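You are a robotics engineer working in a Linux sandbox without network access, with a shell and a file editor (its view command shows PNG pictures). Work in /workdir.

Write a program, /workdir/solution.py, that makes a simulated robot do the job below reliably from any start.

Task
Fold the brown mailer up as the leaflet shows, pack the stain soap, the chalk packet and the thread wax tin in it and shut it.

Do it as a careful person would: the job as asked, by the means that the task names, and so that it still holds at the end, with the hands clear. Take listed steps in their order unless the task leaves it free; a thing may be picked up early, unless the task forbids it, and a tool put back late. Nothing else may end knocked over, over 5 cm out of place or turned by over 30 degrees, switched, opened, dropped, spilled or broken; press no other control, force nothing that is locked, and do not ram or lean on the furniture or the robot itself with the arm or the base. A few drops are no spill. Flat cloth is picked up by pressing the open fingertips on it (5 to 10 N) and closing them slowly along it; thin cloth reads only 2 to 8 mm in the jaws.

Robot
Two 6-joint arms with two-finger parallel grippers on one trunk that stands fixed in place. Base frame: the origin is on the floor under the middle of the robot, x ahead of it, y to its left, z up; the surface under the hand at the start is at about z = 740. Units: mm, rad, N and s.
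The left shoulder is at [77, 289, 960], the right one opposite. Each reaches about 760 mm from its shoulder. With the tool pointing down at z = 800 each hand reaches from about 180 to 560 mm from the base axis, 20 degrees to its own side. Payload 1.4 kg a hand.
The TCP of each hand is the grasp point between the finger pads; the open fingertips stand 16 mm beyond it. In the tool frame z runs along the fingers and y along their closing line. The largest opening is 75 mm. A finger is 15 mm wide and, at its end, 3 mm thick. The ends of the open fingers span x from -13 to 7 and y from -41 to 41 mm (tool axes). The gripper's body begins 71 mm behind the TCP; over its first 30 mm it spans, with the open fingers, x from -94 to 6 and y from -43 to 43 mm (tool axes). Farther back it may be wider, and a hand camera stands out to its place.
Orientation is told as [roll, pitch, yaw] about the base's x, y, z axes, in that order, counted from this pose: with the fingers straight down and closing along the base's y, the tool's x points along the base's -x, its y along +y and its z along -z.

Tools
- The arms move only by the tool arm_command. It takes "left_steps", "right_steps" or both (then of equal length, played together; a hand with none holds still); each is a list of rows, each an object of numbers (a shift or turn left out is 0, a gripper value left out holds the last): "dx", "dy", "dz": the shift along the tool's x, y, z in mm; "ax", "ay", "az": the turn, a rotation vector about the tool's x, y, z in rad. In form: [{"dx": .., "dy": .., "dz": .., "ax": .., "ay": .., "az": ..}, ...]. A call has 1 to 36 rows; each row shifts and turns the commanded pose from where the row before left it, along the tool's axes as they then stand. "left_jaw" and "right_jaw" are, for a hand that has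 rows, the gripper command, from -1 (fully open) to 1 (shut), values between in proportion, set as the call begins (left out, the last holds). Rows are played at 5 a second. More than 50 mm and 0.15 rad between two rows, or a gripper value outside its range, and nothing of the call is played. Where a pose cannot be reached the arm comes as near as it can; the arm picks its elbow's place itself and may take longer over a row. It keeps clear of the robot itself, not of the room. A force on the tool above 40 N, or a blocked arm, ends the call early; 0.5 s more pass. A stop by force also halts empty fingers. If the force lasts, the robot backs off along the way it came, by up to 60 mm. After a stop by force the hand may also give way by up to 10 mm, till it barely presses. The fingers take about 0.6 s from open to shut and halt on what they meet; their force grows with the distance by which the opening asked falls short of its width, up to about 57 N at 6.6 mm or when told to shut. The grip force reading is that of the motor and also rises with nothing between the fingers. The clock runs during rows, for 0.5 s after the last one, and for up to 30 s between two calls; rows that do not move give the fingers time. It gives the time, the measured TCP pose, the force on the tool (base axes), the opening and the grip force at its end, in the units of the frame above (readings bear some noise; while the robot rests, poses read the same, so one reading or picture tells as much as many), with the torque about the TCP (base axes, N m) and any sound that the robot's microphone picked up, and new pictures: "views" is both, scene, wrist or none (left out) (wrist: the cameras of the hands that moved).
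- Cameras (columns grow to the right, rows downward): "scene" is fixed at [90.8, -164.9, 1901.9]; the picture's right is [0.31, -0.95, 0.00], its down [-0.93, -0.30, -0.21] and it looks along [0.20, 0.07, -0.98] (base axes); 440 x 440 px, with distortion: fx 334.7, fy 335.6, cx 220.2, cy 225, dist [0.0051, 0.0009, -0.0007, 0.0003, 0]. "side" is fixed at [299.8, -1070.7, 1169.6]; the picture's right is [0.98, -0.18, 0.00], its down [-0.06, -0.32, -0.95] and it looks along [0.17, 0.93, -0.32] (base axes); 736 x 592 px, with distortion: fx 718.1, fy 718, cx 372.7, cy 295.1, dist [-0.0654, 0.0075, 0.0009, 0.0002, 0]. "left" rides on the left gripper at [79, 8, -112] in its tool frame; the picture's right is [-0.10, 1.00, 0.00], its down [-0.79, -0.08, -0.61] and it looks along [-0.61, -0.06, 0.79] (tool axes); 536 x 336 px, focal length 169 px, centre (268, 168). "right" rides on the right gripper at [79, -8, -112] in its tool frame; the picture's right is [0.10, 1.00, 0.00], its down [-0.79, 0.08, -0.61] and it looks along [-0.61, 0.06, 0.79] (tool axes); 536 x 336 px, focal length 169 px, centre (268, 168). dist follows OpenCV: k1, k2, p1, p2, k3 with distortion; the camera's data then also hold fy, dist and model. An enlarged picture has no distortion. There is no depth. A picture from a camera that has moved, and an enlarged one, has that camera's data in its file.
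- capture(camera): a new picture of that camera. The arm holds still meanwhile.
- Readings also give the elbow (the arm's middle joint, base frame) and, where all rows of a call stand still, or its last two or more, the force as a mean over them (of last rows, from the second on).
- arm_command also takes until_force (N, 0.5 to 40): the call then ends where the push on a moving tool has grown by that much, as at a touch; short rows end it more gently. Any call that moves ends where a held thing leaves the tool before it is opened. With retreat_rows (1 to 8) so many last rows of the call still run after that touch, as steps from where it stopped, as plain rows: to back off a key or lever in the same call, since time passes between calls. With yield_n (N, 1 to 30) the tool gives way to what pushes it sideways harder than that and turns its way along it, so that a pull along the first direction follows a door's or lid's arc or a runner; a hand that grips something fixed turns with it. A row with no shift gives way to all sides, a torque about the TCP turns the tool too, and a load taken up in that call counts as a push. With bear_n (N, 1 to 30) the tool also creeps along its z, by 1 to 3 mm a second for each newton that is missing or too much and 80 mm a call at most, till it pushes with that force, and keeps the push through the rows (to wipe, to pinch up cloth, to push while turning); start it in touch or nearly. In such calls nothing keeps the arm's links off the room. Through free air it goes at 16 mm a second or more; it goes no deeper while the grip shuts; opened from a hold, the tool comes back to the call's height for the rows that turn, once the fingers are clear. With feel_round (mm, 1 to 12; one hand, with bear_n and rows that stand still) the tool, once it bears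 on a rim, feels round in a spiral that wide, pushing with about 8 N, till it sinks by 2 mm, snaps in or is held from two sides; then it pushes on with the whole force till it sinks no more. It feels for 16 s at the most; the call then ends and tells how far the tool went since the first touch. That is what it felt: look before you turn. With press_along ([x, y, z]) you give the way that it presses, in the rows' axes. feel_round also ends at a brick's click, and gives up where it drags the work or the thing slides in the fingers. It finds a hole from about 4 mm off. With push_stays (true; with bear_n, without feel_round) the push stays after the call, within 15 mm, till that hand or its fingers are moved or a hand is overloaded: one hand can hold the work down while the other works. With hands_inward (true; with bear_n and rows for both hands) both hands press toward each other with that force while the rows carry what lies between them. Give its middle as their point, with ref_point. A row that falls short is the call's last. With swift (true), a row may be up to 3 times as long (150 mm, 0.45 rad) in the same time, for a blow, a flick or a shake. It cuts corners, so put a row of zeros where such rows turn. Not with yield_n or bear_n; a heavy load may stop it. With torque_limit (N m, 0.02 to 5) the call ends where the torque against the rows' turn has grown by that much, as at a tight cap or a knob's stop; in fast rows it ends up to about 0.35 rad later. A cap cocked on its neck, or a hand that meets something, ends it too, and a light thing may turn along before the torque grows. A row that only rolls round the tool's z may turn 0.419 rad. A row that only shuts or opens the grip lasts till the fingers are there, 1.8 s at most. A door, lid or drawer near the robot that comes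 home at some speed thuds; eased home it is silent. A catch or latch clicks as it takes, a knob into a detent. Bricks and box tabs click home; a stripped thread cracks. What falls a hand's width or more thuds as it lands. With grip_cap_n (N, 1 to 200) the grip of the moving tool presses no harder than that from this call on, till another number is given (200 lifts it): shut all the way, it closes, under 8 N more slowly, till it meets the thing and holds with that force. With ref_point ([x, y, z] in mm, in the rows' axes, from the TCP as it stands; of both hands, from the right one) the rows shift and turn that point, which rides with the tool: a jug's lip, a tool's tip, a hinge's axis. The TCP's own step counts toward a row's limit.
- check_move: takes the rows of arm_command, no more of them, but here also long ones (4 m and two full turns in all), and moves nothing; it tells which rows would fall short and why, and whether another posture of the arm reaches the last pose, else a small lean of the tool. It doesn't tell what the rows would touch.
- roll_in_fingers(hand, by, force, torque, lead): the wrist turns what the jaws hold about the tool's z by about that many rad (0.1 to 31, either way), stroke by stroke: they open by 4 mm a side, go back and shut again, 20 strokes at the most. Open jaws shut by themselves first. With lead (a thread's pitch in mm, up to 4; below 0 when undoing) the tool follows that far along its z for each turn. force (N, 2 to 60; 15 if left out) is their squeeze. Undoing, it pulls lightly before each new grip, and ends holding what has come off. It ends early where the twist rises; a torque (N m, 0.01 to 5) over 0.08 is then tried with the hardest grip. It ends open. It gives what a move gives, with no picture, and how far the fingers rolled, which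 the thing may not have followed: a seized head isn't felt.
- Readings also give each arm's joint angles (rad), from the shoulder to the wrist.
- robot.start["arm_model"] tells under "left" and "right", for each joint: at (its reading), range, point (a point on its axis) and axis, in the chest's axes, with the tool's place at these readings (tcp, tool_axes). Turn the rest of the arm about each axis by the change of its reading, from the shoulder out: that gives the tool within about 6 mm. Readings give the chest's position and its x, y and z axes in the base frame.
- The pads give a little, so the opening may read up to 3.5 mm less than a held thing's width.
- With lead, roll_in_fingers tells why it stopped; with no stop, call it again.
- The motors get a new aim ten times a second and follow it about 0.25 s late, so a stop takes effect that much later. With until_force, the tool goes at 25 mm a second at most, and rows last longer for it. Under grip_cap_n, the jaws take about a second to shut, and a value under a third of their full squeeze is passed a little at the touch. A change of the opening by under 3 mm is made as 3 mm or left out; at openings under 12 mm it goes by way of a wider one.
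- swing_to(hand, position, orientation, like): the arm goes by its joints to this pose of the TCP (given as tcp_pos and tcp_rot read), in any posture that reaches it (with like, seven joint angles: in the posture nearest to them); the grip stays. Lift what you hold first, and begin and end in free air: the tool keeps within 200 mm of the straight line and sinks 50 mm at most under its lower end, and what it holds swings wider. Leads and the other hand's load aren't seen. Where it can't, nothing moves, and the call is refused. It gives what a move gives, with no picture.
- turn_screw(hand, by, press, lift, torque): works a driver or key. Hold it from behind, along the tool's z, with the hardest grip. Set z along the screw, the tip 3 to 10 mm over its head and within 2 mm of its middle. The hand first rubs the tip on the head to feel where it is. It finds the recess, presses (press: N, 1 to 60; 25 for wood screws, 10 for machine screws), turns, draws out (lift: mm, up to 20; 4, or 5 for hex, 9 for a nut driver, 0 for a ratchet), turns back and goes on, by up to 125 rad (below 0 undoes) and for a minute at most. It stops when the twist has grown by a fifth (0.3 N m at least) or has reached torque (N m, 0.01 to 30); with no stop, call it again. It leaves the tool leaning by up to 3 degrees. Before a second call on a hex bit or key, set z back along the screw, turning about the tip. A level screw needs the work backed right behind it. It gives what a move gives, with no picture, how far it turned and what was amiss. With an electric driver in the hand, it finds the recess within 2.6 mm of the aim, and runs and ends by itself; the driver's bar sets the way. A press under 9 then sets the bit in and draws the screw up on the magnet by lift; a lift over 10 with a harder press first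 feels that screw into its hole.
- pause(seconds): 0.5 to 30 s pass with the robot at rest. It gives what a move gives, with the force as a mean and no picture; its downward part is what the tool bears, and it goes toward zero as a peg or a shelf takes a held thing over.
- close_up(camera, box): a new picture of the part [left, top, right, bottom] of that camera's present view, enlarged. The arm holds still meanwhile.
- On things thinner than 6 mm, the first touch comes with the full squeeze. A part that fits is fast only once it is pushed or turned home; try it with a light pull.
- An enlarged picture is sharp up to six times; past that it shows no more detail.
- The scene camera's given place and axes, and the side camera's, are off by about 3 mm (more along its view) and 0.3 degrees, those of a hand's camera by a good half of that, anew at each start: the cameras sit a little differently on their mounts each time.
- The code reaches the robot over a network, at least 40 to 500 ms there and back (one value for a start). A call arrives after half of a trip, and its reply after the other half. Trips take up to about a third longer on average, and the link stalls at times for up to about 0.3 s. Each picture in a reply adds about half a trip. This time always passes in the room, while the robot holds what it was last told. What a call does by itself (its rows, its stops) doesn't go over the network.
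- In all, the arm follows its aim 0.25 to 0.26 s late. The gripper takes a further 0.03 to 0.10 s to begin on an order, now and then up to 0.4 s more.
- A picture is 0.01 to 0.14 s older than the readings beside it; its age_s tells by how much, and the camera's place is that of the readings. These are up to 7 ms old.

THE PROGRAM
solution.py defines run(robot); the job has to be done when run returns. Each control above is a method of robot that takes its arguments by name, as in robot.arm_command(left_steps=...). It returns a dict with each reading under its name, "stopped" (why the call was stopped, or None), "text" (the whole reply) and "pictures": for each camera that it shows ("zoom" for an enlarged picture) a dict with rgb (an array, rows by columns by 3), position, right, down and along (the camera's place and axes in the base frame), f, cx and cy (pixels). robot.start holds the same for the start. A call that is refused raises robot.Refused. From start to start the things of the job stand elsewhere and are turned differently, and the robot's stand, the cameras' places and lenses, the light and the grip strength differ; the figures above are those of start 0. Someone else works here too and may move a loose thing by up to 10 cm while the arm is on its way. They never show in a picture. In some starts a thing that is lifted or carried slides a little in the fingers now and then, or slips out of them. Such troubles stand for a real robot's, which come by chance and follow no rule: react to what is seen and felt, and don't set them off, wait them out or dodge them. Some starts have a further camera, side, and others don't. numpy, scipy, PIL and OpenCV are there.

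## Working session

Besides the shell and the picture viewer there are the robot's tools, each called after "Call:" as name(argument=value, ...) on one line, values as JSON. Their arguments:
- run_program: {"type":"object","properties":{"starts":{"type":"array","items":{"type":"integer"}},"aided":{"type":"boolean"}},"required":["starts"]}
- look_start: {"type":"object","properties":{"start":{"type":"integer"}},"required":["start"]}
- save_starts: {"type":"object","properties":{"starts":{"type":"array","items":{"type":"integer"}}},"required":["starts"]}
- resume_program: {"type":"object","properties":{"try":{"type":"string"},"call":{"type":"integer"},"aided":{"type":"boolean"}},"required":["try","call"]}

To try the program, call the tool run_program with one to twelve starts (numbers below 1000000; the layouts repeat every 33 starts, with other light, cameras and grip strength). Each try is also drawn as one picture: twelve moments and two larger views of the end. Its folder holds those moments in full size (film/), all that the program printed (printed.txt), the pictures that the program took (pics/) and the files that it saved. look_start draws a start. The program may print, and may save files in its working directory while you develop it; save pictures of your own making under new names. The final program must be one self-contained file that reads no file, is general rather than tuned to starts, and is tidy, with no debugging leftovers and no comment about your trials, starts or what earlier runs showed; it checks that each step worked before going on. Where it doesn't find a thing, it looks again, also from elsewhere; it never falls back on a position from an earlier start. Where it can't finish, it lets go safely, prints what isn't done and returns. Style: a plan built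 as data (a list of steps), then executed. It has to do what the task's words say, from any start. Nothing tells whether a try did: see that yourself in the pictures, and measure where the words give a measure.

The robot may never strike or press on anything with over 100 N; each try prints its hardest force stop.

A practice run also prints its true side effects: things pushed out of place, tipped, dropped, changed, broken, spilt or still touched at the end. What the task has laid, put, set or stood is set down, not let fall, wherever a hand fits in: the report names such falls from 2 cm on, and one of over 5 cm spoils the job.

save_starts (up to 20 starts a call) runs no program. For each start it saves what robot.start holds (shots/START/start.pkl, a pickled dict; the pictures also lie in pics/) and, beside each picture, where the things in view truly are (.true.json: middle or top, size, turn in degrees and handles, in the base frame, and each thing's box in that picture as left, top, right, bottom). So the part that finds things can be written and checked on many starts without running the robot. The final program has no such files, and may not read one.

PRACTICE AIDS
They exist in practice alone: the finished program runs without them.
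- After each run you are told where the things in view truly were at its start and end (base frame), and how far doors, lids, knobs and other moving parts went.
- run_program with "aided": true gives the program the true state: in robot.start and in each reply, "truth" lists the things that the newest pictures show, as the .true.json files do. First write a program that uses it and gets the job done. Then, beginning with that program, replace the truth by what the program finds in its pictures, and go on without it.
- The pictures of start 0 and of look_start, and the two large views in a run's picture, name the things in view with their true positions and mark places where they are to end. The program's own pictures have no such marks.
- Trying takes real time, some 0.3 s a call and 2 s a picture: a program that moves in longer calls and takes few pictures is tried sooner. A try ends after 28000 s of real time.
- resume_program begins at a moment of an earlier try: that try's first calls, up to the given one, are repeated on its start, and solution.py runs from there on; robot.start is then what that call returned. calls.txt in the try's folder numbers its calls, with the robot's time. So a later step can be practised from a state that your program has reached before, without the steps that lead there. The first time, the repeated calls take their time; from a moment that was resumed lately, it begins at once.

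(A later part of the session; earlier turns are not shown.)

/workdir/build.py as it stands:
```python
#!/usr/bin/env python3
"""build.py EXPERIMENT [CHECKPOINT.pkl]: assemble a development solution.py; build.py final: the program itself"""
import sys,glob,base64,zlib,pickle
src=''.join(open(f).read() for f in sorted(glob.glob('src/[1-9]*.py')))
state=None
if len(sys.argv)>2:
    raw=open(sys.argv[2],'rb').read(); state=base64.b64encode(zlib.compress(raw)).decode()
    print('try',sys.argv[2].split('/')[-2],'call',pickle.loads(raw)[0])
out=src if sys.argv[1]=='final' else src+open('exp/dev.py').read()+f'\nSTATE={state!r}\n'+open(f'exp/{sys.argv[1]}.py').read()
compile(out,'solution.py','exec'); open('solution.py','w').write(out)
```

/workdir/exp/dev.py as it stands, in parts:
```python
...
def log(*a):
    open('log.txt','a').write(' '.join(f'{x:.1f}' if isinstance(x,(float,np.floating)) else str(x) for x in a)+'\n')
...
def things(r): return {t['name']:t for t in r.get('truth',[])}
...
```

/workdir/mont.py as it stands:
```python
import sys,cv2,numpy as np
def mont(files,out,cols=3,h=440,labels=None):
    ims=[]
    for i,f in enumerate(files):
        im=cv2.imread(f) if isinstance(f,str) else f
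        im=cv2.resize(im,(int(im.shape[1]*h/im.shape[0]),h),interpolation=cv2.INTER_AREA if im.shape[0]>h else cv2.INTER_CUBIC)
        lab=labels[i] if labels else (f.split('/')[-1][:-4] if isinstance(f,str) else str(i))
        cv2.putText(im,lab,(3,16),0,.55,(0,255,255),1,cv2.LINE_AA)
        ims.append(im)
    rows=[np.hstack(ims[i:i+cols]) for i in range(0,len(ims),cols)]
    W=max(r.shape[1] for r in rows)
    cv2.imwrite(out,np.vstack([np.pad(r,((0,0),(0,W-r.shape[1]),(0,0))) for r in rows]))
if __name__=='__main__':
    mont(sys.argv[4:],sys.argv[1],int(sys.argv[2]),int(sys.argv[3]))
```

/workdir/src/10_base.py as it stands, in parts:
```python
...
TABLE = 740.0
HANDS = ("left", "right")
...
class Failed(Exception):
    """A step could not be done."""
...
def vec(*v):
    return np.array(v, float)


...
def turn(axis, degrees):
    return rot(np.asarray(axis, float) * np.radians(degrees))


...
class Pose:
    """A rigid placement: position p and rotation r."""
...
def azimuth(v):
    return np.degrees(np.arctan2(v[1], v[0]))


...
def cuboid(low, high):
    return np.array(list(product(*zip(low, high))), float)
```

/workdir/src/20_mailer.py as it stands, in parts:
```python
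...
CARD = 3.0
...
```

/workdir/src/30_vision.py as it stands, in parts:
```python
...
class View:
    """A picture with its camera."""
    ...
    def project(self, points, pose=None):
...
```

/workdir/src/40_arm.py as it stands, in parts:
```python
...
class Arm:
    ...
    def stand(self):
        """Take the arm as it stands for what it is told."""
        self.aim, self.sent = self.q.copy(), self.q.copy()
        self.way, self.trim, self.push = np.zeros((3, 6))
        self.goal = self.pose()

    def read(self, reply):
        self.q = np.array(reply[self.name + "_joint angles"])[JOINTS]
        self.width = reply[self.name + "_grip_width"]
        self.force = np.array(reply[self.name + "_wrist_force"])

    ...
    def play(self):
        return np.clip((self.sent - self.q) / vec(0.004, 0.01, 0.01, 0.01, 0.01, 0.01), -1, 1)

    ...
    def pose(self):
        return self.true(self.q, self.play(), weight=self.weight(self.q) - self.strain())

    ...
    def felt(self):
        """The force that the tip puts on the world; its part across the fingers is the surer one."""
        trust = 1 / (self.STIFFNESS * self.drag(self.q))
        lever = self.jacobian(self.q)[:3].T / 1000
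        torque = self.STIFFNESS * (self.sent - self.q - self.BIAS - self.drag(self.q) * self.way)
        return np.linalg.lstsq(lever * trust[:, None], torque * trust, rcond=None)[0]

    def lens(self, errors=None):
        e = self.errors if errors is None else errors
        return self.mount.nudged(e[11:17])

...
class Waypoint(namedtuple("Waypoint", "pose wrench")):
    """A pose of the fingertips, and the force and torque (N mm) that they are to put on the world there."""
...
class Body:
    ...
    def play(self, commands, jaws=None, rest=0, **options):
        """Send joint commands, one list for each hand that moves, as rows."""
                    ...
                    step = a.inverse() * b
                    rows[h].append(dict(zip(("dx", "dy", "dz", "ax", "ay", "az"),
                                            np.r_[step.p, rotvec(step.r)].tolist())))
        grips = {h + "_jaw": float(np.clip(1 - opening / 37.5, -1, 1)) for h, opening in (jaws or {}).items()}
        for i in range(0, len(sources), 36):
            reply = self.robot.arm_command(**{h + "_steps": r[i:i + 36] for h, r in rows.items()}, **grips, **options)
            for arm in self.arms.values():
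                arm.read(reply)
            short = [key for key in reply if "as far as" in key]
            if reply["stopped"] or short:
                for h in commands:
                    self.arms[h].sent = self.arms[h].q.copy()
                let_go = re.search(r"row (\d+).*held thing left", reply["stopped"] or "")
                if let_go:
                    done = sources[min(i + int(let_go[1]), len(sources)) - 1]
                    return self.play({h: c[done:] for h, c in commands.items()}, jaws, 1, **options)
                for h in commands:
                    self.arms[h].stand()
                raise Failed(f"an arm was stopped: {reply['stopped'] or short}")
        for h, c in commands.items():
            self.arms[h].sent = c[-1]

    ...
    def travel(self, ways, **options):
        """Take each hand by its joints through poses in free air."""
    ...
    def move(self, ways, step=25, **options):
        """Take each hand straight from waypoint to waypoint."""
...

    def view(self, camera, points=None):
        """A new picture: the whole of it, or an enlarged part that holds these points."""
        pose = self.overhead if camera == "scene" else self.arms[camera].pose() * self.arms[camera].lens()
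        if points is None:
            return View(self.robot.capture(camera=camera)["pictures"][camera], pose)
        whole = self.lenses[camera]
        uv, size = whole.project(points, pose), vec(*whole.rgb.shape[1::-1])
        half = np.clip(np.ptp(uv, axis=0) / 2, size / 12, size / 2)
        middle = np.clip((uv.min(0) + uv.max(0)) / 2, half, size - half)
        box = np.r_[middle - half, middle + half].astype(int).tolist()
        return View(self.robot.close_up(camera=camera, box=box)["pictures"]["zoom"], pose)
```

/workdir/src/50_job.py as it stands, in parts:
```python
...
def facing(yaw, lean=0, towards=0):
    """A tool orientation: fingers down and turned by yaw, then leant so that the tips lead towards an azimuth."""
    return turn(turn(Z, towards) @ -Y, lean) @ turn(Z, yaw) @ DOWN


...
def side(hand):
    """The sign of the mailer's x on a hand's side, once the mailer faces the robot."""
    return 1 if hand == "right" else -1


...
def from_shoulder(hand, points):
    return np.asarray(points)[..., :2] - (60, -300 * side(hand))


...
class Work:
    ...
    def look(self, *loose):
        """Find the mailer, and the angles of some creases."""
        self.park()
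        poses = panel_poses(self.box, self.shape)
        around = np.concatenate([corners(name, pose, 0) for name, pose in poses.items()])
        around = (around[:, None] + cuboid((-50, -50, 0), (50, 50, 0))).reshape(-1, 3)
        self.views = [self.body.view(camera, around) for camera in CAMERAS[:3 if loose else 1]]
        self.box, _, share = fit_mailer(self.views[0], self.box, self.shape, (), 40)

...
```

Call:
run_program(starts=[14,5,7], aided=true)

```text
start 14: the program ran to its end; ended at 745 s after 338 calls; force stops 0; side effects: none; picture: runs/059_start14/film.png
truly, at the start (base frame, mm): brown mailer middle [464.0, -52.0, 741.0], turned 4.0 degrees; stain soap middle [251.0, 278.0, 749.0], turned -108.0 degrees; brown mailer inside top [464.0, -48.0, 743.0], turned 4.0 degrees; chalk packet middle [346.0, 364.0, 748.0], turned -63.0 degrees; thread wax tin middle [315.0, -324.0, 748.0], turned 17.0 degrees; brown mailer left lid wing middle [334.0, 131.0, 741.0], turned to 0.0 degrees (shut 90.0, open 0.0); brown mailer left front ear middle [343.0, -154.0, 741.0], turned to -0.0 degrees (shut 90.0, open 0.0); brown mailer left back ear middle [331.0, 35.0, 741.0], turned to 0.0 degrees (shut 90.0, open 0.0); brown mailer left wall top middle [288.0, -63.0, 741.0], turned to 0.0 degrees (shut 90.0, open 0.0); brown mailer left outer wall middle [326.0, -60.0, 741.0], turned to 0.0 degrees (shut 90.0, open 0.0); brown mailer left inner wall middle [251.0, -65.0, 741.0], turned to 0.0 degrees (shut 90.0, open 0.0); brown mailer lid middle [452.0, 138.0, 741.0], turned to -0.0 degrees (shut 90.0, open 0.0); brown mailer tuck flap middle [446.0, 229.0, 741.0], turned to -0.0 degrees (shut 90.0, open 0.0); brown mailer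 back wall middle [458.0, 44.0, 741.0], turned to -0.0 degrees (shut 90.0, open 0.0); brown mailer front wall middle [470.0, -147.0, 741.0], turned to 0.0 degrees (shut 90.0, open 0.0); brown mailer right lid wing middle [570.0, 146.0, 741.0], turned to 0.0 degrees (shut 90.0, open 0.0)
truly, at the end (base frame, mm): brown mailer middle [419.0, 46.0, 741.0], turned -96.0 degrees; stain soap middle [410.0, 466.0, 749.0], turned -154.0 degrees; brown mailer inside top [423.0, 45.0, 743.0], turned -96.0 degrees; chalk packet middle [346.0, 364.0, 748.0], turned -63.0 degrees; thread wax tin middle [315.0, -324.0, 748.0], turned 17.0 degrees; brown mailer right front ear middle [370.0, -54.0, 778.0], turned to 79.9 degrees (shut 90.0, open 0.0); brown mailer right wall top middle [403.0, -110.0, 790.0], turned to 37.7 degrees (shut 90.0, open 0.0); brown mailer right outer wall middle [406.0, -83.0, 764.0], turned to 40.3 degrees (shut 90.0, open 0.0); brown mailer right inner wall middle [406.0, -82.0, 811.0], turned to 69.3 degrees (shut 90.0, open 0.0); brown mailer right back ear middle [450.0, -66.0, 779.0], turned to 73.2 degrees (shut 90.0, open 0.0); brown mailer front wall middle [353.0, 53.0, 775.0], turned to 82.1 degrees (shut 90.0, open 0.0); brown mailer right lid wing middle [503.0, -81.0, 866.0], turned to 0.0 degrees (shut 90.0, open 0.0); brown mailer back wall middle [487.0, 39.0, 775.0], turned to 78.3 degrees (shut 90.0, open 0.0); brown mailer lid middle [515.0, 36.0, 865.0], turned to -8.6 degrees (shut 90.0, open 0.0); brown mailer left front ear middle [391.0, 154.0, 778.0], turned to 80.4 degrees (shut 90.0, open 0.0); brown mailer left back ear middle [471.0, 146.0, 779.0], turned to 78.9 degrees (shut 90.0, open 0.0)
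truly, parts that move: brown mailer left lid wing turns from 90 (shut) to 0 (open) degrees: 0 at the start, 0 to 0.2 on the way, 0 at the end; brown mailer left front ear turns from 90 (shut) to 0 (open) degrees: -0 at the start, -14.2 to 155.2 on the way, 80.4 at the end; brown mailer left back ear turns from 90 (shut) to 0 (open) degrees: 0 at the start, -0.8 to 153.2 on the way, 78.9 at the end; brown mailer left wall top turns from 90 (shut) to 0 (open) degrees: 0 at the start, 0 to 1.4 on the way, 0.7 at the end; brown mailer left outer wall turns from 90 (shut) to 0 (open) degrees: 0 at the start, -0.1 to 0.6 on the way, 0.5 at the end; brown mailer left inner wall turns from 90 (shut) to 0 (open) degrees: 0 at the start, 0 to 0 on the way, -0 at the end; brown mailer lid turns from 90 (shut) to 0 (open) degrees: -0 at the start, -36.5 to 48.8 on the way, -8.6 at the end; brown mailer tuck flap turns from 90 (shut) to 0 (open) degrees: -0 at the start, -1 to 6.5 on the way, -0.9 at the end
Trouble at 'roll the left side wall in': the front wall is not between the fingers.

start 5: the program ran to its end; ended at 222 s after 116 calls; force stops 0; side effects: none; picture: runs/059_start5/film.png
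truly, at the start (base frame, mm): brown mailer middle [363.0, 83.0, 741.0], turned -95.0 degrees; stain soap middle [247.0, 310.0, 749.0], turned 161.0 degrees; brown mailer inside top [367.0, 83.0, 743.0], turned -95.0 degrees; chalk packet middle [417.0, 389.0, 748.0], turned -141.0 degrees; thread wax tin middle [329.0, -319.0, 748.0], turned -90.0 degrees; brown mailer right front ear middle [257.0, -35.0, 741.0], turned to -0.0 degrees (shut 90.0, open 0.0); brown mailer right outer wall middle [350.0, -54.0, 741.0], turned to 0.0 degrees (shut 90.0, open 0.0); brown mailer right wall top middle [346.0, -92.0, 741.0], turned to 0.0 degrees (shut 90.0, open 0.0); brown mailer front wall middle [267.0, 92.0, 741.0], turned to 0.0 degrees (shut 90.0, open 0.0); brown mailer right inner wall middle [343.0, -129.0, 741.0], turned to 0.0 degrees (shut 90.0, open 0.0); brown mailer left front ear middle [280.0, 219.0, 741.0], turned to -0.0 degrees (shut 90.0, open 0.0); brown mailer left outer wall middle [375.0, 221.0, 741.0], turned to 0.0 degrees (shut 90.0, open 0.0); brown mailer right back ear middle [445.0, -53.0, 741.0], turned to 0.0 degrees (shut 90.0, open 0.0); brown mailer left wall top middle [379.0, 258.0, 741.0], turned to 0.0 degrees (shut 90.0, open 0.0); brown mailer left inner wall middle [382.0, 295.0, 741.0], turned to 0.0 degrees (shut 90.0, open 0.0); brown mailer back wall middle [458.0, 74.0, 741.0], turned to -0.0 degrees (shut 90.0, open 0.0)
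truly, at the end (base frame, mm): brown mailer middle [332.0, 79.0, 742.0], turned -58.0 degrees; stain soap middle [355.0, 486.0, 749.0], turned -146.0 degrees; brown mailer inside top [335.0, 81.0, 743.0], turned -58.0 degrees; chalk packet middle [473.0, 436.0, 748.0], turned -161.0 degrees; thread wax tin middle [387.0, -398.0, 748.0], turned -103.0 degrees; brown mailer left wall top middle [238.0, 228.0, 742.0], turned to 0.0 degrees (shut 90.0, open 0.0); brown mailer left inner wall middle [218.0, 259.0, 742.0], turned to 0.0 degrees (shut 90.0, open 0.0); brown mailer left outer wall middle [258.0, 196.0, 742.0], turned to -0.0 degrees (shut 90.0, open 0.0); brown mailer left back ear middle [344.0, 238.0, 742.0], turned to 0.2 degrees (shut 90.0, open 0.0); brown mailer left front ear middle [184.0, 136.0, 742.0], turned to 0.1 degrees (shut 90.0, open 0.0); brown mailer left lid wing middle [430.0, 281.0, 742.0], turned to -0.0 degrees (shut 90.0, open 0.0); brown mailer right front ear middle [321.0, -79.0, 742.0], turned to 0.1 degrees (shut 90.0, open 0.0); brown mailer back wall middle [413.0, 131.0, 742.0], turned to 0.1 degrees (shut 90.0, open 0.0); brown mailer right inner wall middle [446.0, -101.0, 742.0], turned to 0.1 degrees (shut 90.0, open 0.0); brown mailer lid middle [493.0, 181.0, 742.0], turned to -0.1 degrees (shut 90.0, open 0.0); brown mailer front wall middle [251.0, 28.0, 742.0], turned to 0.1 degrees (shut 90.0, open 0.0)
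truly, parts that move: brown mailer right front ear turns from 90 (shut) to 0 (open) degrees: -0 at the start, -0 to 0.1 on the way, 0.1 at the end; brown mailer right outer wall turns from 90 (shut) to 0 (open) degrees: 0 at the start, -0.2 to 0 on the way, 0 at the end; brown mailer right wall top turns from 90 (shut) to 0 (open) degrees: 0 at the start, -0.2 to 0.5 on the way, -0.1 at the end; brown mailer front wall turns from 90 (shut) to 0 (open) degrees: 0 at the start, 0 to 0.1 on the way, 0.1 at the end; brown mailer right inner wall turns from 90 (shut) to 0 (open) degrees: 0 at the start, 0 to 0.3 on the way, 0.1 at the end; brown mailer left front ear turns from 90 (shut) to 0 (open) degrees: -0 at the start, -0 to 0.1 on the way, 0.1 at the end; brown mailer left outer wall turns from 90 (shut) to 0 (open) degrees: 0 at the start, 0 to 0 on the way, -0 at the end; brown mailer right back ear turns from 90 (shut) to 0 (open) degrees: 0 at the start, 0 to 0.1 on the way, 0.1 at the end
Trouble at 'refine the left arm's calibration': the blank moved while it served as the reference.

start 7: the program ran to its end; ended at 181 s after 99 calls; force stops 0; side effects: none; picture: runs/059_start7/film.png
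truly, at the start (base frame, mm): brown mailer middle [486.0, 77.0, 741.0], turned -136.0 degrees; stain soap middle [474.0, 332.0, 749.0], turned 1.0 degrees; brown mailer inside top [489.0, 74.0, 743.0], turned -136.0 degrees; chalk packet middle [742.0, 310.0, 748.0], turned 130.0 degrees; thread wax tin middle [441.0, -304.0, 748.0], turned -101.0 degrees; brown mailer right inner wall middle [332.0, -71.0, 741.0], turned to 0.0 degrees (shut 90.0, open 0.0); brown mailer right wall top middle [359.0, -45.0, 741.0], turned to 0.0 degrees (shut 90.0, open 0.0); brown mailer right front ear middle [329.0, 57.0, 741.0], turned to -0.0 degrees (shut 90.0, open 0.0); brown mailer right outer wall middle [387.0, -19.0, 741.0], turned to 0.0 degrees (shut 90.0, open 0.0); brown mailer front wall middle [420.0, 146.0, 741.0], turned to 0.0 degrees (shut 90.0, open 0.0); brown mailer right back ear middle [460.0, -80.0, 741.0], turned to 0.0 degrees (shut 90.0, open 0.0); brown mailer left front ear middle [513.0, 233.0, 741.0], turned to -0.0 degrees (shut 90.0, open 0.0); brown mailer right lid wing middle [533.0, -143.0, 741.0], turned to 0.0 degrees (shut 90.0, open 0.0); brown mailer back wall middle [553.0, 7.0, 741.0], turned to -0.0 degrees (shut 90.0, open 0.0); brown mailer left outer wall middle [586.0, 172.0, 741.0], turned to 0.0 degrees (shut 90.0, open 0.0); brown mailer left wall top middle [614.0, 198.0, 741.0], turned to 0.0 degrees (shut 90.0, open 0.0)
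truly, at the end (base frame, mm): brown mailer middle [351.0, 72.0, 741.0], turned -114.0 degrees; stain soap middle [405.0, 406.0, 749.0], turned 16.0 degrees; brown mailer inside top [355.0, 71.0, 743.0], turned -114.0 degrees; chalk packet middle [543.0, 400.0, 748.0], turned -169.0 degrees; thread wax tin middle [415.0, -390.0, 748.0], turned -114.0 degrees; brown mailer left outer wall middle [406.0, 199.0, 742.0], turned to 0.0 degrees (shut 90.0, open 0.0); brown mailer back wall middle [439.0, 34.0, 742.0], turned to 0.0 degrees (shut 90.0, open 0.0); brown mailer right back ear middle [387.0, -83.0, 742.0], turned to 0.1 degrees (shut 90.0, open 0.0); brown mailer left back ear middle [489.0, 151.0, 742.0], turned to 0.1 degrees (shut 90.0, open 0.0); brown mailer right lid wing middle [479.0, -112.0, 742.0], turned to 0.1 degrees (shut 90.0, open 0.0); brown mailer left wall top middle [422.0, 233.0, 742.0], turned to 0.0 degrees (shut 90.0, open 0.0); brown mailer front wall middle [263.0, 110.0, 742.0], turned to 0.2 degrees (shut 90.0, open 0.0); brown mailer left front ear middle [316.0, 227.0, 742.0], turned to 0.0 degrees (shut 90.0, open 0.0); brown mailer right inner wall middle [266.0, -123.0, 742.0], turned to -0.0 degrees (shut 90.0, open 0.0); brown mailer right wall top middle [281.0, -89.0, 742.0], turned to -0.1 degrees (shut 90.0, open 0.0); brown mailer right outer wall middle [296.0, -54.0, 742.0], turned to 0.1 degrees (shut 90.0, open 0.0)
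truly, parts that move: brown mailer right inner wall turns from 90 (shut) to 0 (open) degrees: 0 at the start, 0 to 0 on the way, -0 at the end; brown mailer right wall top turns from 90 (shut) to 0 (open) degrees: 0 at the start, -0.1 to 0 on the way, -0.1 at the end; brown mailer right front ear turns from 90 (shut) to 0 (open) degrees: -0 at the start, -0 to -0 on the way, 0 at the end; brown mailer right outer wall turns from 90 (shut) to 0 (open) degrees: 0 at the start, 0 to 0.1 on the way, 0.1 at the end; brown mailer front wall turns from 90 (shut) to 0 (open) degrees: 0 at the start, 0 to 0.2 on the way, 0.2 at the end; brown mailer right back ear turns from 90 (shut) to 0 (open) degrees: 0 at the start, 0 to 0.1 on the way, 0.1 at the end; brown mailer left front ear turns from 90 (shut) to 0 (open) degrees: -0 at the start, -0 to -0 on the way, 0 at the end; brown mailer right lid wing turns from 90 (shut) to 0 (open) degrees: 0 at the start, 0 to 0.1 on the way, 0.1 at the end
Trouble at 'slide the blank within reach': an arm was stopped: stopped in row 26 (right hand): the arm was blocked (hand on something outside); the commanded pose is now the measured one.
```

```bash
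cd /workdir && for R in $(ls -d runs/*/ | tail -3); do echo $R; grep -v "calibrate_" $R/log.txt | cut -c1-230; done
```

```text
runs/059_start14/
    [3] zoom stain soap: 249 278 72 true 251 278 749 y-108 t0
    [3] zoom chalk packet: 343 367 119 true 346 364 748 y-63 t0
    [3] zoom thread wax tin: 312 -323 45 true 315 -324 748 y17 t0
    [37] left stain soap: 247 276 72 true 251 278 749 y-108 t0
    [51] left stain soap: 417 469 27 true 410 466 749 y-154 t0
[53] clear_table:  | box 464 -52 4 tilt 0 err -3.4 0.1 -0.3
[59] slide_blank:  | box 418 -42 -17 tilt 0 err -3.6 -0.6 0.3
[65] slide_blank:  | box 394 -31 -27 tilt 0 err -2.9 -0.0 0.3
[71] slide_blank:  | box 387 -24 -28 tilt 0 err -3.7 -0.1 0.5
[112] fold_front: front=82 | box 387 -24 -27 tilt 0 err -3.5 -0.5 -0.2
[135] raise_back: front=82 back=43 lid=25 tuck=1 | box 387 -24 -27 tilt 0 err -3.2 0.6 -0.3
[148] fold_back: front=75(82) back=88(83) lid=27 tuck=1 | box 387 -24 -27 tilt 0 err -6.4 -6.0 -0.2
[162] place_mailer: front=76 tuck=1 | box 385 1 -90 tilt 0 err -0.9 0.1 0.5
[212] fold_ears_r: front=78 back=72(88) Rfe=80 Rbe=78(82) tuck=1 | box 386 0 -90 tilt 0 err -3.2 0.0 -0.1
[262] fold_ears_l: front=78 back=76(72) Lfe=81 Rfe=80 Lbe=80 Rbe=78(82) tuck=1 | box 386 2 -90 tilt 0 err -3.0 -0.9 0.0
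[281] open_lid: front=80 back=80 Lfe=81 Rfe=80 Lbe=79 Rbe=78(82) | box 387 1 -90 tilt 0 err -2.4 -0.5 -0.2
   note 320 ['stopped in row 4 (right hand): the held thing left the tool; the commanded pose is now the measured one']
[331] roll_side_r: front=84 back=80(88) Lfe=81 Rfe=81(90) Rbe=79(90) Router=52(90) Rtop=38(90) Rinner=71(90) tuck=-1 | box 395 1 -93 tilt 0 err -5.4 -41.9 -0.3
[336] TROUBLE in roll_side_l : <run_path>.Failed: the front wall is not between the fingers @ ['roll_side:1410', 'pinch_front:907']
     l tip [-284.2 -128.3  313.6] miss [-0.2 -1.9 13.6] read [-2.  -0.1  3. ] felt [ 47.2  47.  -88.8] w 75.1
     r tip [ 66.7 -70.2  26. ] miss [  8.7  -6.5 -18. ] read [-0.7  0.4 -0.2] felt [ 0.1 -1.1  7.3] w 0.0
[338] trouble: front=82(87) back=78(88) Lfe=80 Rfe=80(90) Lbe=79 Rbe=73(90) Router=40(90) Rtop=38(90) Rinner=69(90) lid=-9 | box 419 46 -96 tilt 0 err -29.4 -86.9 2.7
runs/059_start5/
    [3] zoom stain soap: 247 313 161 true 247 310 749 y161 t0
    [3] zoom chalk packet: 411 393 41 true 417 389 748 y-141 t0
    [3] zoom thread wax tin: 323 -316 45 true 329 -319 748 y-90 t0
    [37] left stain soap: 242 310 160 true 247 310 749 y161 t0
    [51] left stain soap: 356 491 33 true 355 486 749 y-146 t0
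    [54] right thread wax tin: 319 -315 45 true 329 -319 748 y-90 t0
    [68] right thread wax tin: 387 -397 90 true 387 -398 748 y-103 t0
    [71] left chalk packet: 412 389 39 true 417 389 748 y-141 t0
    [85] left chalk packet: 477 438 19 true 473 436 748 y-161 t0
[87] clear_table:  | box 363 83 -95 tilt 0 err -6.3 1.0 -0.5
[93] slide_blank:  | box 393 91 -59 tilt 0 err 25.0 -68.9 32.2
[99] slide_blank:  | box 353 92 -58 tilt 0 err 38.7 -45.7 29.5
[105] slide_blank:  | box 332 79 -58 tilt 0 err 41.8 -47.2 30.5
     l tip [-182.8  162.1  304.3] miss [0.9 0.2 3.3] read [0.4 2.2 3.2] felt [ 1.6 -0.9 -3.9] w 75.0
     r tip [  32.7 -287.4  301.3] miss [-2.3  2.3  1.3] read [-0.9 -1.4 -1. ] felt [ 0.5 -1.3 -0.2] w 75.0
[116] trouble:  | box 332 79 -58 tilt 0 err 41.3 -52.6 32.5
runs/059_start7/
    [3] zoom stain soap: 474 324 3 true 474 332 749 y1 t0
    [3] zoom chalk packet: 742 302 129 true 742 310 748 y130 t0
    [3] zoom thread wax tin: 440 -312 45 true 441 -304 748 y-101 t0
    [37] right thread wax tin: 437 -312 90 true 441 -304 748 y-101 t0
    [51] right thread wax tin: 419 -399 90 true 415 -390 748 y-114 t0
    [54] left stain soap: 474 322 2 true 474 332 749 y1 t0
    [68] left stain soap: 412 398 16 true 405 406 749 y16 t0
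    [76] scene chalk packet: 628 295 139 true 626 304 748 y138 t0
    [78] left chalk packet: 629 292 139 true 626 304 748 y138 t0
    [92] left chalk packet: 549 391 11 true 543 400 748 y-169 t0
[94] clear_table:  | box 476 66 -134 tilt 0 err -1.0 -8.8 0.4
   note 97 ['stopped in row 26 (right hand): the arm was blocked (hand on something outside); the commanded pose is now the measured one']
[97] TROUBLE in slide_blank : <run_path>.Failed: an arm was stopped: stopped in row 26 (right hand): the arm was blocked (hand on something outside); the commanded pose is now the measured one @ ['slide_blank:1031', 'slide_stroke:
     l tip [ 22.  -86.9   6.3] miss [0. 0. 0.] read [-2.1  4.6 -0.9] felt [ 0.   0.1 -1.3] w 0.0
     r tip [230.7 109.5   1.4] miss [0. 0. 0.] read [ 7.1 -3.4 -2.8] felt [ 0.4 -0.3 -0.6] w 0.0
[99] trouble:  | box 351 72 -114 tilt 0 err 124.0 -14.8 -19.6
```

```bash
cd /workdir && grep -n "def slide_stroke" -A32 old/src_v1/*.py | cut -d- -f3- | cut -c1-200; cat old/exp_v1/roll.py | cut -c1-260
```

```text
def cam(az): return turn(Z,az)@X
def mirror(hand,lx,ly,az):
    s=-own(hand); return pointing(s*lx,ly,cam(az)*vec(s,1,1))
def flap(h,th,ph): return {f'{h} outer':th,f'{h} top':ph/2,f'{h} inner':ph/2}
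def hold_wall(job,h,a=82,force=20):
    b=job.body; o=other(h); s=-own(h); r=mirror(h,24,90-a,180)
    spot=panel_poses(Pose(),{'front':a})['front']((-58*s,-104,1.5))
    b.move({o:[job.tip(spot+(-120*s,-15,110),r),job.tip(spot-70*r[:,2],r)]},jaws={o:40},step=40,angle=.13)
    b.follow(o,[job.tip(spot-40*r[:,2],r),job.tip(spot-15*r[:,2],r),job.tip(spot,r)])
    b.grip(o,0); b.move({o:[job.tip(spot,r,force=-force*Z)]}); believe(job,{},front=a)
def start_flap(job,h):
    b=job.body; s=-own(h); finger=vec(0,-20*s,0); r=mirror(h,-10,3,-90)
    b.move({h:[job.tip((s*270,-8,70),r,finger)]},jaws={h:40},step=40,angle=.13)
    job.catch(h,(s*246,-8),-s*X,r,finger)
    U=lambda th,ph,F,pre,out=0:job.against(f'{h} inner',(s*(246+out),-8,0),flap(h,th,ph),r,finger,F,pre)
    b.move({h:[U(0,0,-4,8),U(0,0,-1,8)]})
    b.move({h:[U(1,2,.5,7),U(3,6,1,7),U(6,12,1.3,6.5),U(9,22,1.5,6),U(11,35,1.5,5.5),U(12,50,1.5,5)]},step=4); truth(job,'lift'); where(job,h)
    b.move({h:[U(12,50,0,1.5),U(7,36,0,.5,3),U(3,22,0,0,10),U(0,15,0,0,25)]},step=10); believe(job,truth(job,'gap',side=False),**{SHORT(k):v for k,v in flap(h,0,14).items()})
def roll(job,h):
    b=job.body; s=-own(h)
    R=lambda th,ph:mirror(h,np.interp(th+ph,[20,140],[-38,-30]),np.interp(th+ph,[20,60,140],[5,15,42]),-90)
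    def V(th,ph,F,d,off):
        return job.against(f'{h} inner',(s*(179+d),np.interp(th+ph,[20,60,140],[-10,-10,12]),-off),flap(h,th,ph),R(th,ph),(0,0,0),F,0)
    b.move({h:[job.tip((s*275,-10,15),R(0,14))]},jaws={h:0},step=15)
    b.follow(h,[job.tip((s*255,-10,5),R(0,14)),job.tip((s*238,-10,5),R(0,14),force=-s*X)])
    b.follow(h,[V(th,ph,1.3,55,12-th/12) for th,ph in ((8,22),(18,28),(30,33),(45,38),(60,42),(75,46),(88,52))]); truth(job,'up'); where(job,h)
    for o in (24,48,68): b.move({h:[G(job,h,64,117,o,-28,1)]},jaws={h:o},step=10)
    for x,z,o,lean,F in ((54,104,68,-25,2),(48,90,66,-23,3),(47,74,64,-20,4),(53,59,56,-16,4),(64,47,43,-11,3),(74,42,32,-6,2)):
        b.follow(h,[G(job,h,x,z,o,lean,F)],jaws={h:o})
        if z in (74,59,47,42): truth(job,f'z{z}',side=False)
    where(job,h); checkpoint(job,'z42')
def G(job,h,x,z,o,lean,F):
    s=-own(h); return job.tip((s*x,15,z),mirror(h,lean,43,-90),vec(0,s*o/2,0),(0,0,-F))
def PALM(job,h,z,F):
    s=-own(h); return job.tip((s*100,-47,z),mirror(h,0,43,-90),vec(6,0,-87),(0,0,-F))
def squeeze(job,h):
    b=job.body
    b.grip(h,20); b.move({h:[G(job,h,85,41,20,0,0)]}); truth(job,'o20',side=False)
    b.grip(h,9,rest=5); b.move({h:[G(job,h,96,41,9,0,0)]}); truth(job,'o9',side=False); where(job,h); log(b.reply[h+'_grip_force']); checkpoint(job,'o9')
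    seat(job,h)
def seat(job,h):
    b=job.body
    b.move({h:[PALM(job,h,80,6),PALM(job,h,73,10)]},step=6)
    for F in (18,26,30,33):
        b.move({h:[PALM(job,h,73,F)]},rest=2); truth(job,f'F{F}',side=False); where(job,h)
        if np.linalg.norm(job.arms[h].force)>34: break
    b.move({h:[PALM(job,h,74,0)]},rest=1)
    b.grip(h,30); p=job.arms[h].goal; b.move({h:[p.shifted(30*Z),p.shifted(80*Z-30*p.r[:,2])]}); believe(job,truth(job,'open'),**{SHORT(k):v for k,v in flap(h,90,180).items()})
def unhold(job,o):
    b=job.body; p=job.arms[o].goal; b.move({o:[p]},step=5); b.grip(o,40); b.move({o:[p.shifted(-60*p.r[:,2])]})
def press_ear(job,h,F=6):
    b=job.body; r=mirror(h,-22,28,-170); a0=job.shape['back']; s=-own(h)
    def P(a,F,up=0):
        p=panel_poses(Pose(),{**job.shape,'back':a})[h+' back ear']((145*s,61.5+57+up,1.5))
        return job.tip(p,r,force=-F*Z)
    b.move({h:[job.tip((150*s,-40,130),r),P(a0,0,35)]},jaws={h:0},step=40,angle=.13)
    b.follow(h,[P(a0,0,20),P(a0,0,10)])
    b.move({h:[P(a0,0,0),P((a0+90)/2,2),P(91,4),P(92,F)]},step=5); believe(job,truth(job,'press',side=False),back=90); where(job,h)
def lid_back(job,to=-35):
    b=job.body; h='left'; r=mirror(h,-22,28,-170); a0=job.shape['back']
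    def P(a,F,up=0):
        p=panel_poses(Pose(),{**job.shape,'back':a})['left back ear']((-145,61.5+57+up,1.5))
        return job.tip(p,r,force=-F*Z)
    b.move({h:[job.tip((-190,-20,130),r),P(a0,0,35)]},jaws={h:0},step=40,angle=.13)
    b.follow(h,[P(a0,0,20),P(a0,0,10)])
    b.move({h:[P(a0,0,0),P((a0+90)/2,2),P(91,4),P(92,14)]},step=5); believe(job,truth(job,'press',side=False),back=90); where(job,h)
    h='right'; R=lambda a:pointing(-20,np.interp(a,[-50,25],[48,56]),-Y)
    def U(a,F,off=3): return job.against('lid',(40,240,CARD+off),{'lid':a},R(a),(0,0,0),-F)
    a0=job.shape['lid']
    b.move({h:[job.tip((170,-30,170),R(-50)),U(a0,0,45)]},jaws={h:0},step=40,angle=.13)
    b.follow(h,[U(a0,0,15)]+[U(a,1.3) for a in range(15,to-1,-10)],step=15); truth(job,'lid'); where(job,h,'left')
    b.move({h:[U(a,0,8) for a in range(to,16,10)]+[U(20,0,30),job.tip((170,-30,170),R(-50))]},step=20); believe(job,truth(job,'lidrel',side=False),lid=-5)
    b.move({'left':[P(90,0),P(90,0,25),job.tip((-190,-20,130),r)]}); believe(job,truth(job,'free',side=False))
```

```bash
cd /workdir && R=runs/059_start14; python3 mont.py v/b.png 2 250 $(ls $R/s0*.jpg | tail -11)
```

```text
(no output)
```

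View /workdir/v/b.png

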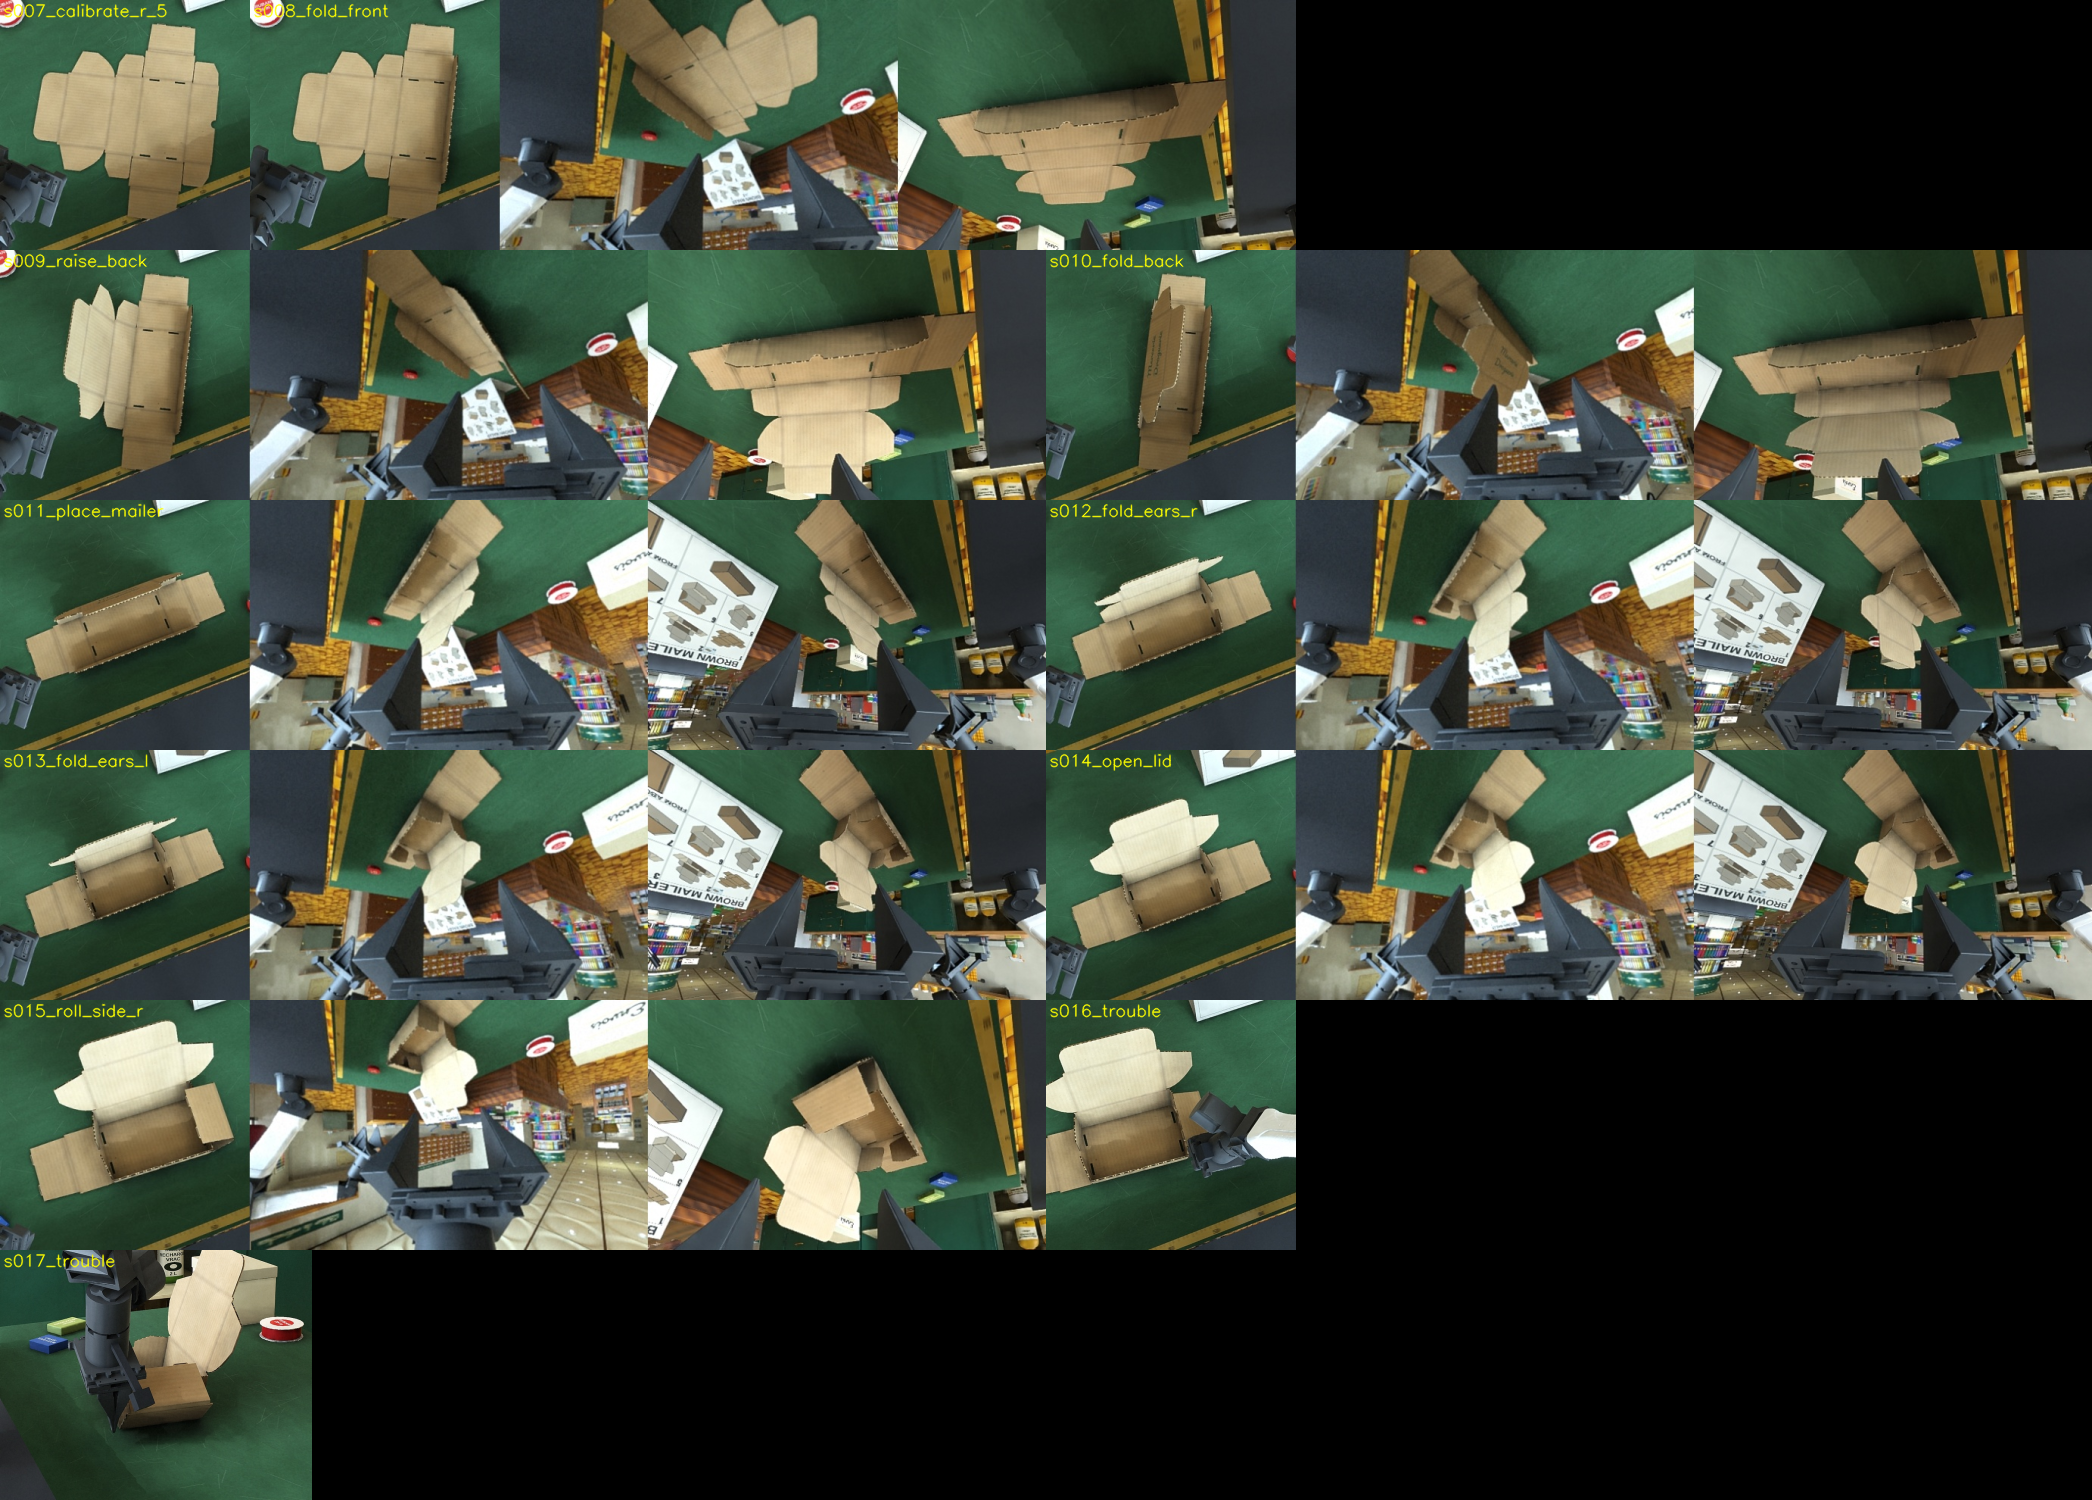

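```bash
cd /workdir && grep -n "PRESS_SPOTS" old/src_v1/*.py | head -3; sed -n '/def slide/,/^    def [a-r]/p' old/src_v1/50_job.py | tail -48 | cut -c1-200; sed -n 90,100p runs/059_start7/calls.txt
```

```text
    a, b = start(MIDDLE), goal(MIDDLE)
    n = int(max(abs(turning) / 4, np.linalg.norm(b - a) / 10)) + 1
    return [on_table(*(a + (b - a) * t)[:2], start.yaw + turning * t) * Pose(-MIDDLE) for t in np.arange(n + 1) / n]


class Job:
    def __init__(self, robot):
        self.body = Body(robot)
        self.arms = self.body.arms
        self.box, self.shape, self.edge = None, {}, 0

    # ---- looking

    def park(self, hands=HANDS):
    def slide(self, goal, turning):
        """Press on the flat blank with both hands and take it as far towards the goal as they reach."""
        path, spots = slide_path(self.box, goal, turning), press_spots()
        tracks = np.array([pose(spots) for pose in path])
        room = {}
        for h in HANDS:
            out = np.linalg.norm(tracks[..., :2] - (60, 300 * own(h)), axis=-1)
            room[h] = np.minimum.reduce([580 - out, out - 250, tracks[..., 0] - max(self.edge + 25, 285)])
        apart = np.linalg.norm(spots[:, None] - spots, axis=-1) - 220
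        across = tracks[:, :, None, 1] - tracks[:, None, :, 1] - 180
        margin = np.minimum(np.minimum(room["left"][:, :, None], room["right"][:, None]), np.minimum(apart, across))
        margin = np.minimum.accumulate(margin)
        last = int((margin.max((1, 2)) >= 0).sum()) - 1
        if last < 1:
            raise Failed("the blank is out of reach")
        chosen = np.unravel_index(margin[last].argmax(), apart.shape)
        ways = {h: tracks[:last + 1, i] for h, i in zip(HANDS, chosen)}
        self.body.move({h: [natural(h, w[0] + 70 * Z)] for h, w in ways.items()}, jaws=dict.fromkeys(HANDS, 0),
                       step=40, angle=0.13)
        self.body.move({h: [natural(h, w[0] + 10 * Z), (natural(h, w[0]), -10 * Z)] for h, w in ways.items()}, step=12)
        self.body.move({h: [(natural(h, p), -10 * Z + 5 * unit(d)) for p, d in zip(w, np.gradient(w, axis=0))]
                        for h, w in ways.items()}, step=12)
        self.body.move({h: [(natural(h, w[-1]), -8 * Z), natural(h, w[-1] + 5 * Z), natural(h, w[-1] + 70 * Z)]
                        for h, w in ways.items()})
        self.box = path[last]

    # ---- folding

    def tip(self, point, r, finger=(0, 0, 0), force=(0, 0, 0)):
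        """The waypoint that puts a fingertip at a point with a force, all in the mailer's frame."""
        pose, force = self.box * Pose(point, r) * Pose(-np.asarray(finger)), self.box.r @ force
        return pose, np.r_[force, np.cross(pose.r @ finger, force)]

    def against(self, panel, spot, angles, r, finger, across=0, along=0):
90 163.1 s arm_command
91 164.8 s arm_command
92 164.9 s capture
93 167.8 s arm_command
94 167.9 s close_up
95 172.2 s arm_command
96 174.7 s arm_command
97 180.4 s arm_command
98 180.6 s close_up
99 180.7 s close_up
```

```bash
cd /workdir && python3 - <<'E'
s=open('src/40_arm.py').read()
old=s[s.index("            short = [key"):s.index("        for h, c in commands.items():\n            self.arms[h].sent = c[-1]")]
new='''            short = [key for key in reply if "as far as" in key]
            if reply["stopped"] or short:
                told = {h: [arm.sent] for h, arm in self.arms.items()}
                for h in HANDS if reply["stopped"] else commands:
                    self.arms[h].sent = self.arms[h].q.copy()
                let_go = re.search(r"row (\\d+).*held thing left", reply["stopped"] or "")
                if let_go:
                    done = sources[min(i + int(let_go[1]), len(sources)) - 1]
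                    return self.play({**told, **{h: c[done:] for h, c in commands.items()}}, jaws, 1, **options)
                for h in HANDS if reply["stopped"] else commands:
                    self.arms[h].stand()
                raise Failed(f"an arm was stopped: {reply['stopped'] or short}")
'''
s=s.replace(old,new)
a=s.index("    def view(self")
s=s[:a]+'''    def camera(self, name):
        return self.overhead if name == "scene" else self.arms[name].pose() * self.arms[name].lens()

    def view(self, camera, points=None):
        """A new picture: the whole of it, or an enlarged part that holds these points."""
        if points is None:
            reply, name = self.robot.capture(camera=camera), camera
        else:
            whole = self.lenses[camera]
            uv, size = whole.project(points, self.camera(camera)), vec(*whole.rgb.shape[1::-1])
            low, high = np.clip(uv.min(0), 0, size), np.clip(uv.max(0), 0, size)
            half = np.maximum((high - low) / 2, size / 12)
            middle = np.clip((low + high) / 2, half, size - half)
            box = np.r_[middle - half, middle + half].astype(int).tolist()
            reply, name = self.robot.close_up(camera=camera, box=box), "zoom"
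        for arm in self.arms.values():
            arm.read(reply)
        return View(reply["pictures"][name], self.camera(camera))
'''
open('src/40_arm.py','w').write(s)
s=open('src/50_job.py').read()
s=s.replace("cuboid((-50, -50, 0), (50, 50, 0))","cuboid((-25, -25, 0), (25, 25, 0))")
open('src/50_job.py','w').write(s)
E
cat > exp/trac.py <<'E'
def experiment(work,nxt):
    b=work.body; sgn=1
    def pos():
        b.view('scene',work.box(cuboid((-230,-120,0),(230,200,0)))); m=things(b.robot.pic).get('brown mailer'); return m and vec(*m['centre'][:2],m['yaw'])
    log([k for k in b.robot.capture(camera='scene')])
    for name,op,lean,roll,F,step in (('base',0,20,0,10,10),('open',30,20,0,10,10),('vert',0,0,0,10,10),('vertopen',30,0,0,10,10),('light',0,20,0,4,10),('heavy',0,20,0,20,10),('roll',0,0,35,10,10),('fast',0,20,0,10,30),('slow',0,20,0,10,3),('lean40',0,40,0,10,10)):
        P={'left':vec(400,150-30*sgn+30,TABLE+CARD),'right':vec(390,-60-30*sgn+30,TABLE+CARD)}; d=vec(0,sgn,0)
        def at(h,s,up=0,f=(0,0,0)):
            az=azimuth(from_shoulder(h,P[h])); out=turn(Z,az)@X
            r=turn(np.cross(out,Z),roll)@facing(az-90*side(h)) if roll else facing(az,lean,az)
            return Waypoint(Pose(P[h]+d*s+up*Z,r),f)
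        b.travel({h:[at(h,0,50)] for h in HANDS},jaws=dict.fromkeys(HANDS,op))
        b.move({h:[at(h,0,10),at(h,0,0,-F*Z)] for h in HANDS},step=12); a=pos(); t0={h:work.arms[h].pose().p for h in HANDS}
        b.move({h:[at(h,1,0,-F*Z+F/2*d),at(h,60,0,-F*Z+F/2*d)] for h in HANDS},step=step); c=pos()
        log(name,'blank',None if a is None or c is None else c-a,*[f'{h} {work.arms[h].pose().p-t0[h]} F {work.arms[h].force} felt {work.arms[h].felt()}' for h in HANDS])
        b.move({h:[at(h,60,0,-F*Z),at(h,60,5),at(h,60,50)] for h in HANDS}); sgn=-sgn
E
python3 build.py trac runs/059_start5/ck_slide_blank.pkl
```

```text
try 059_start5 call 87
```

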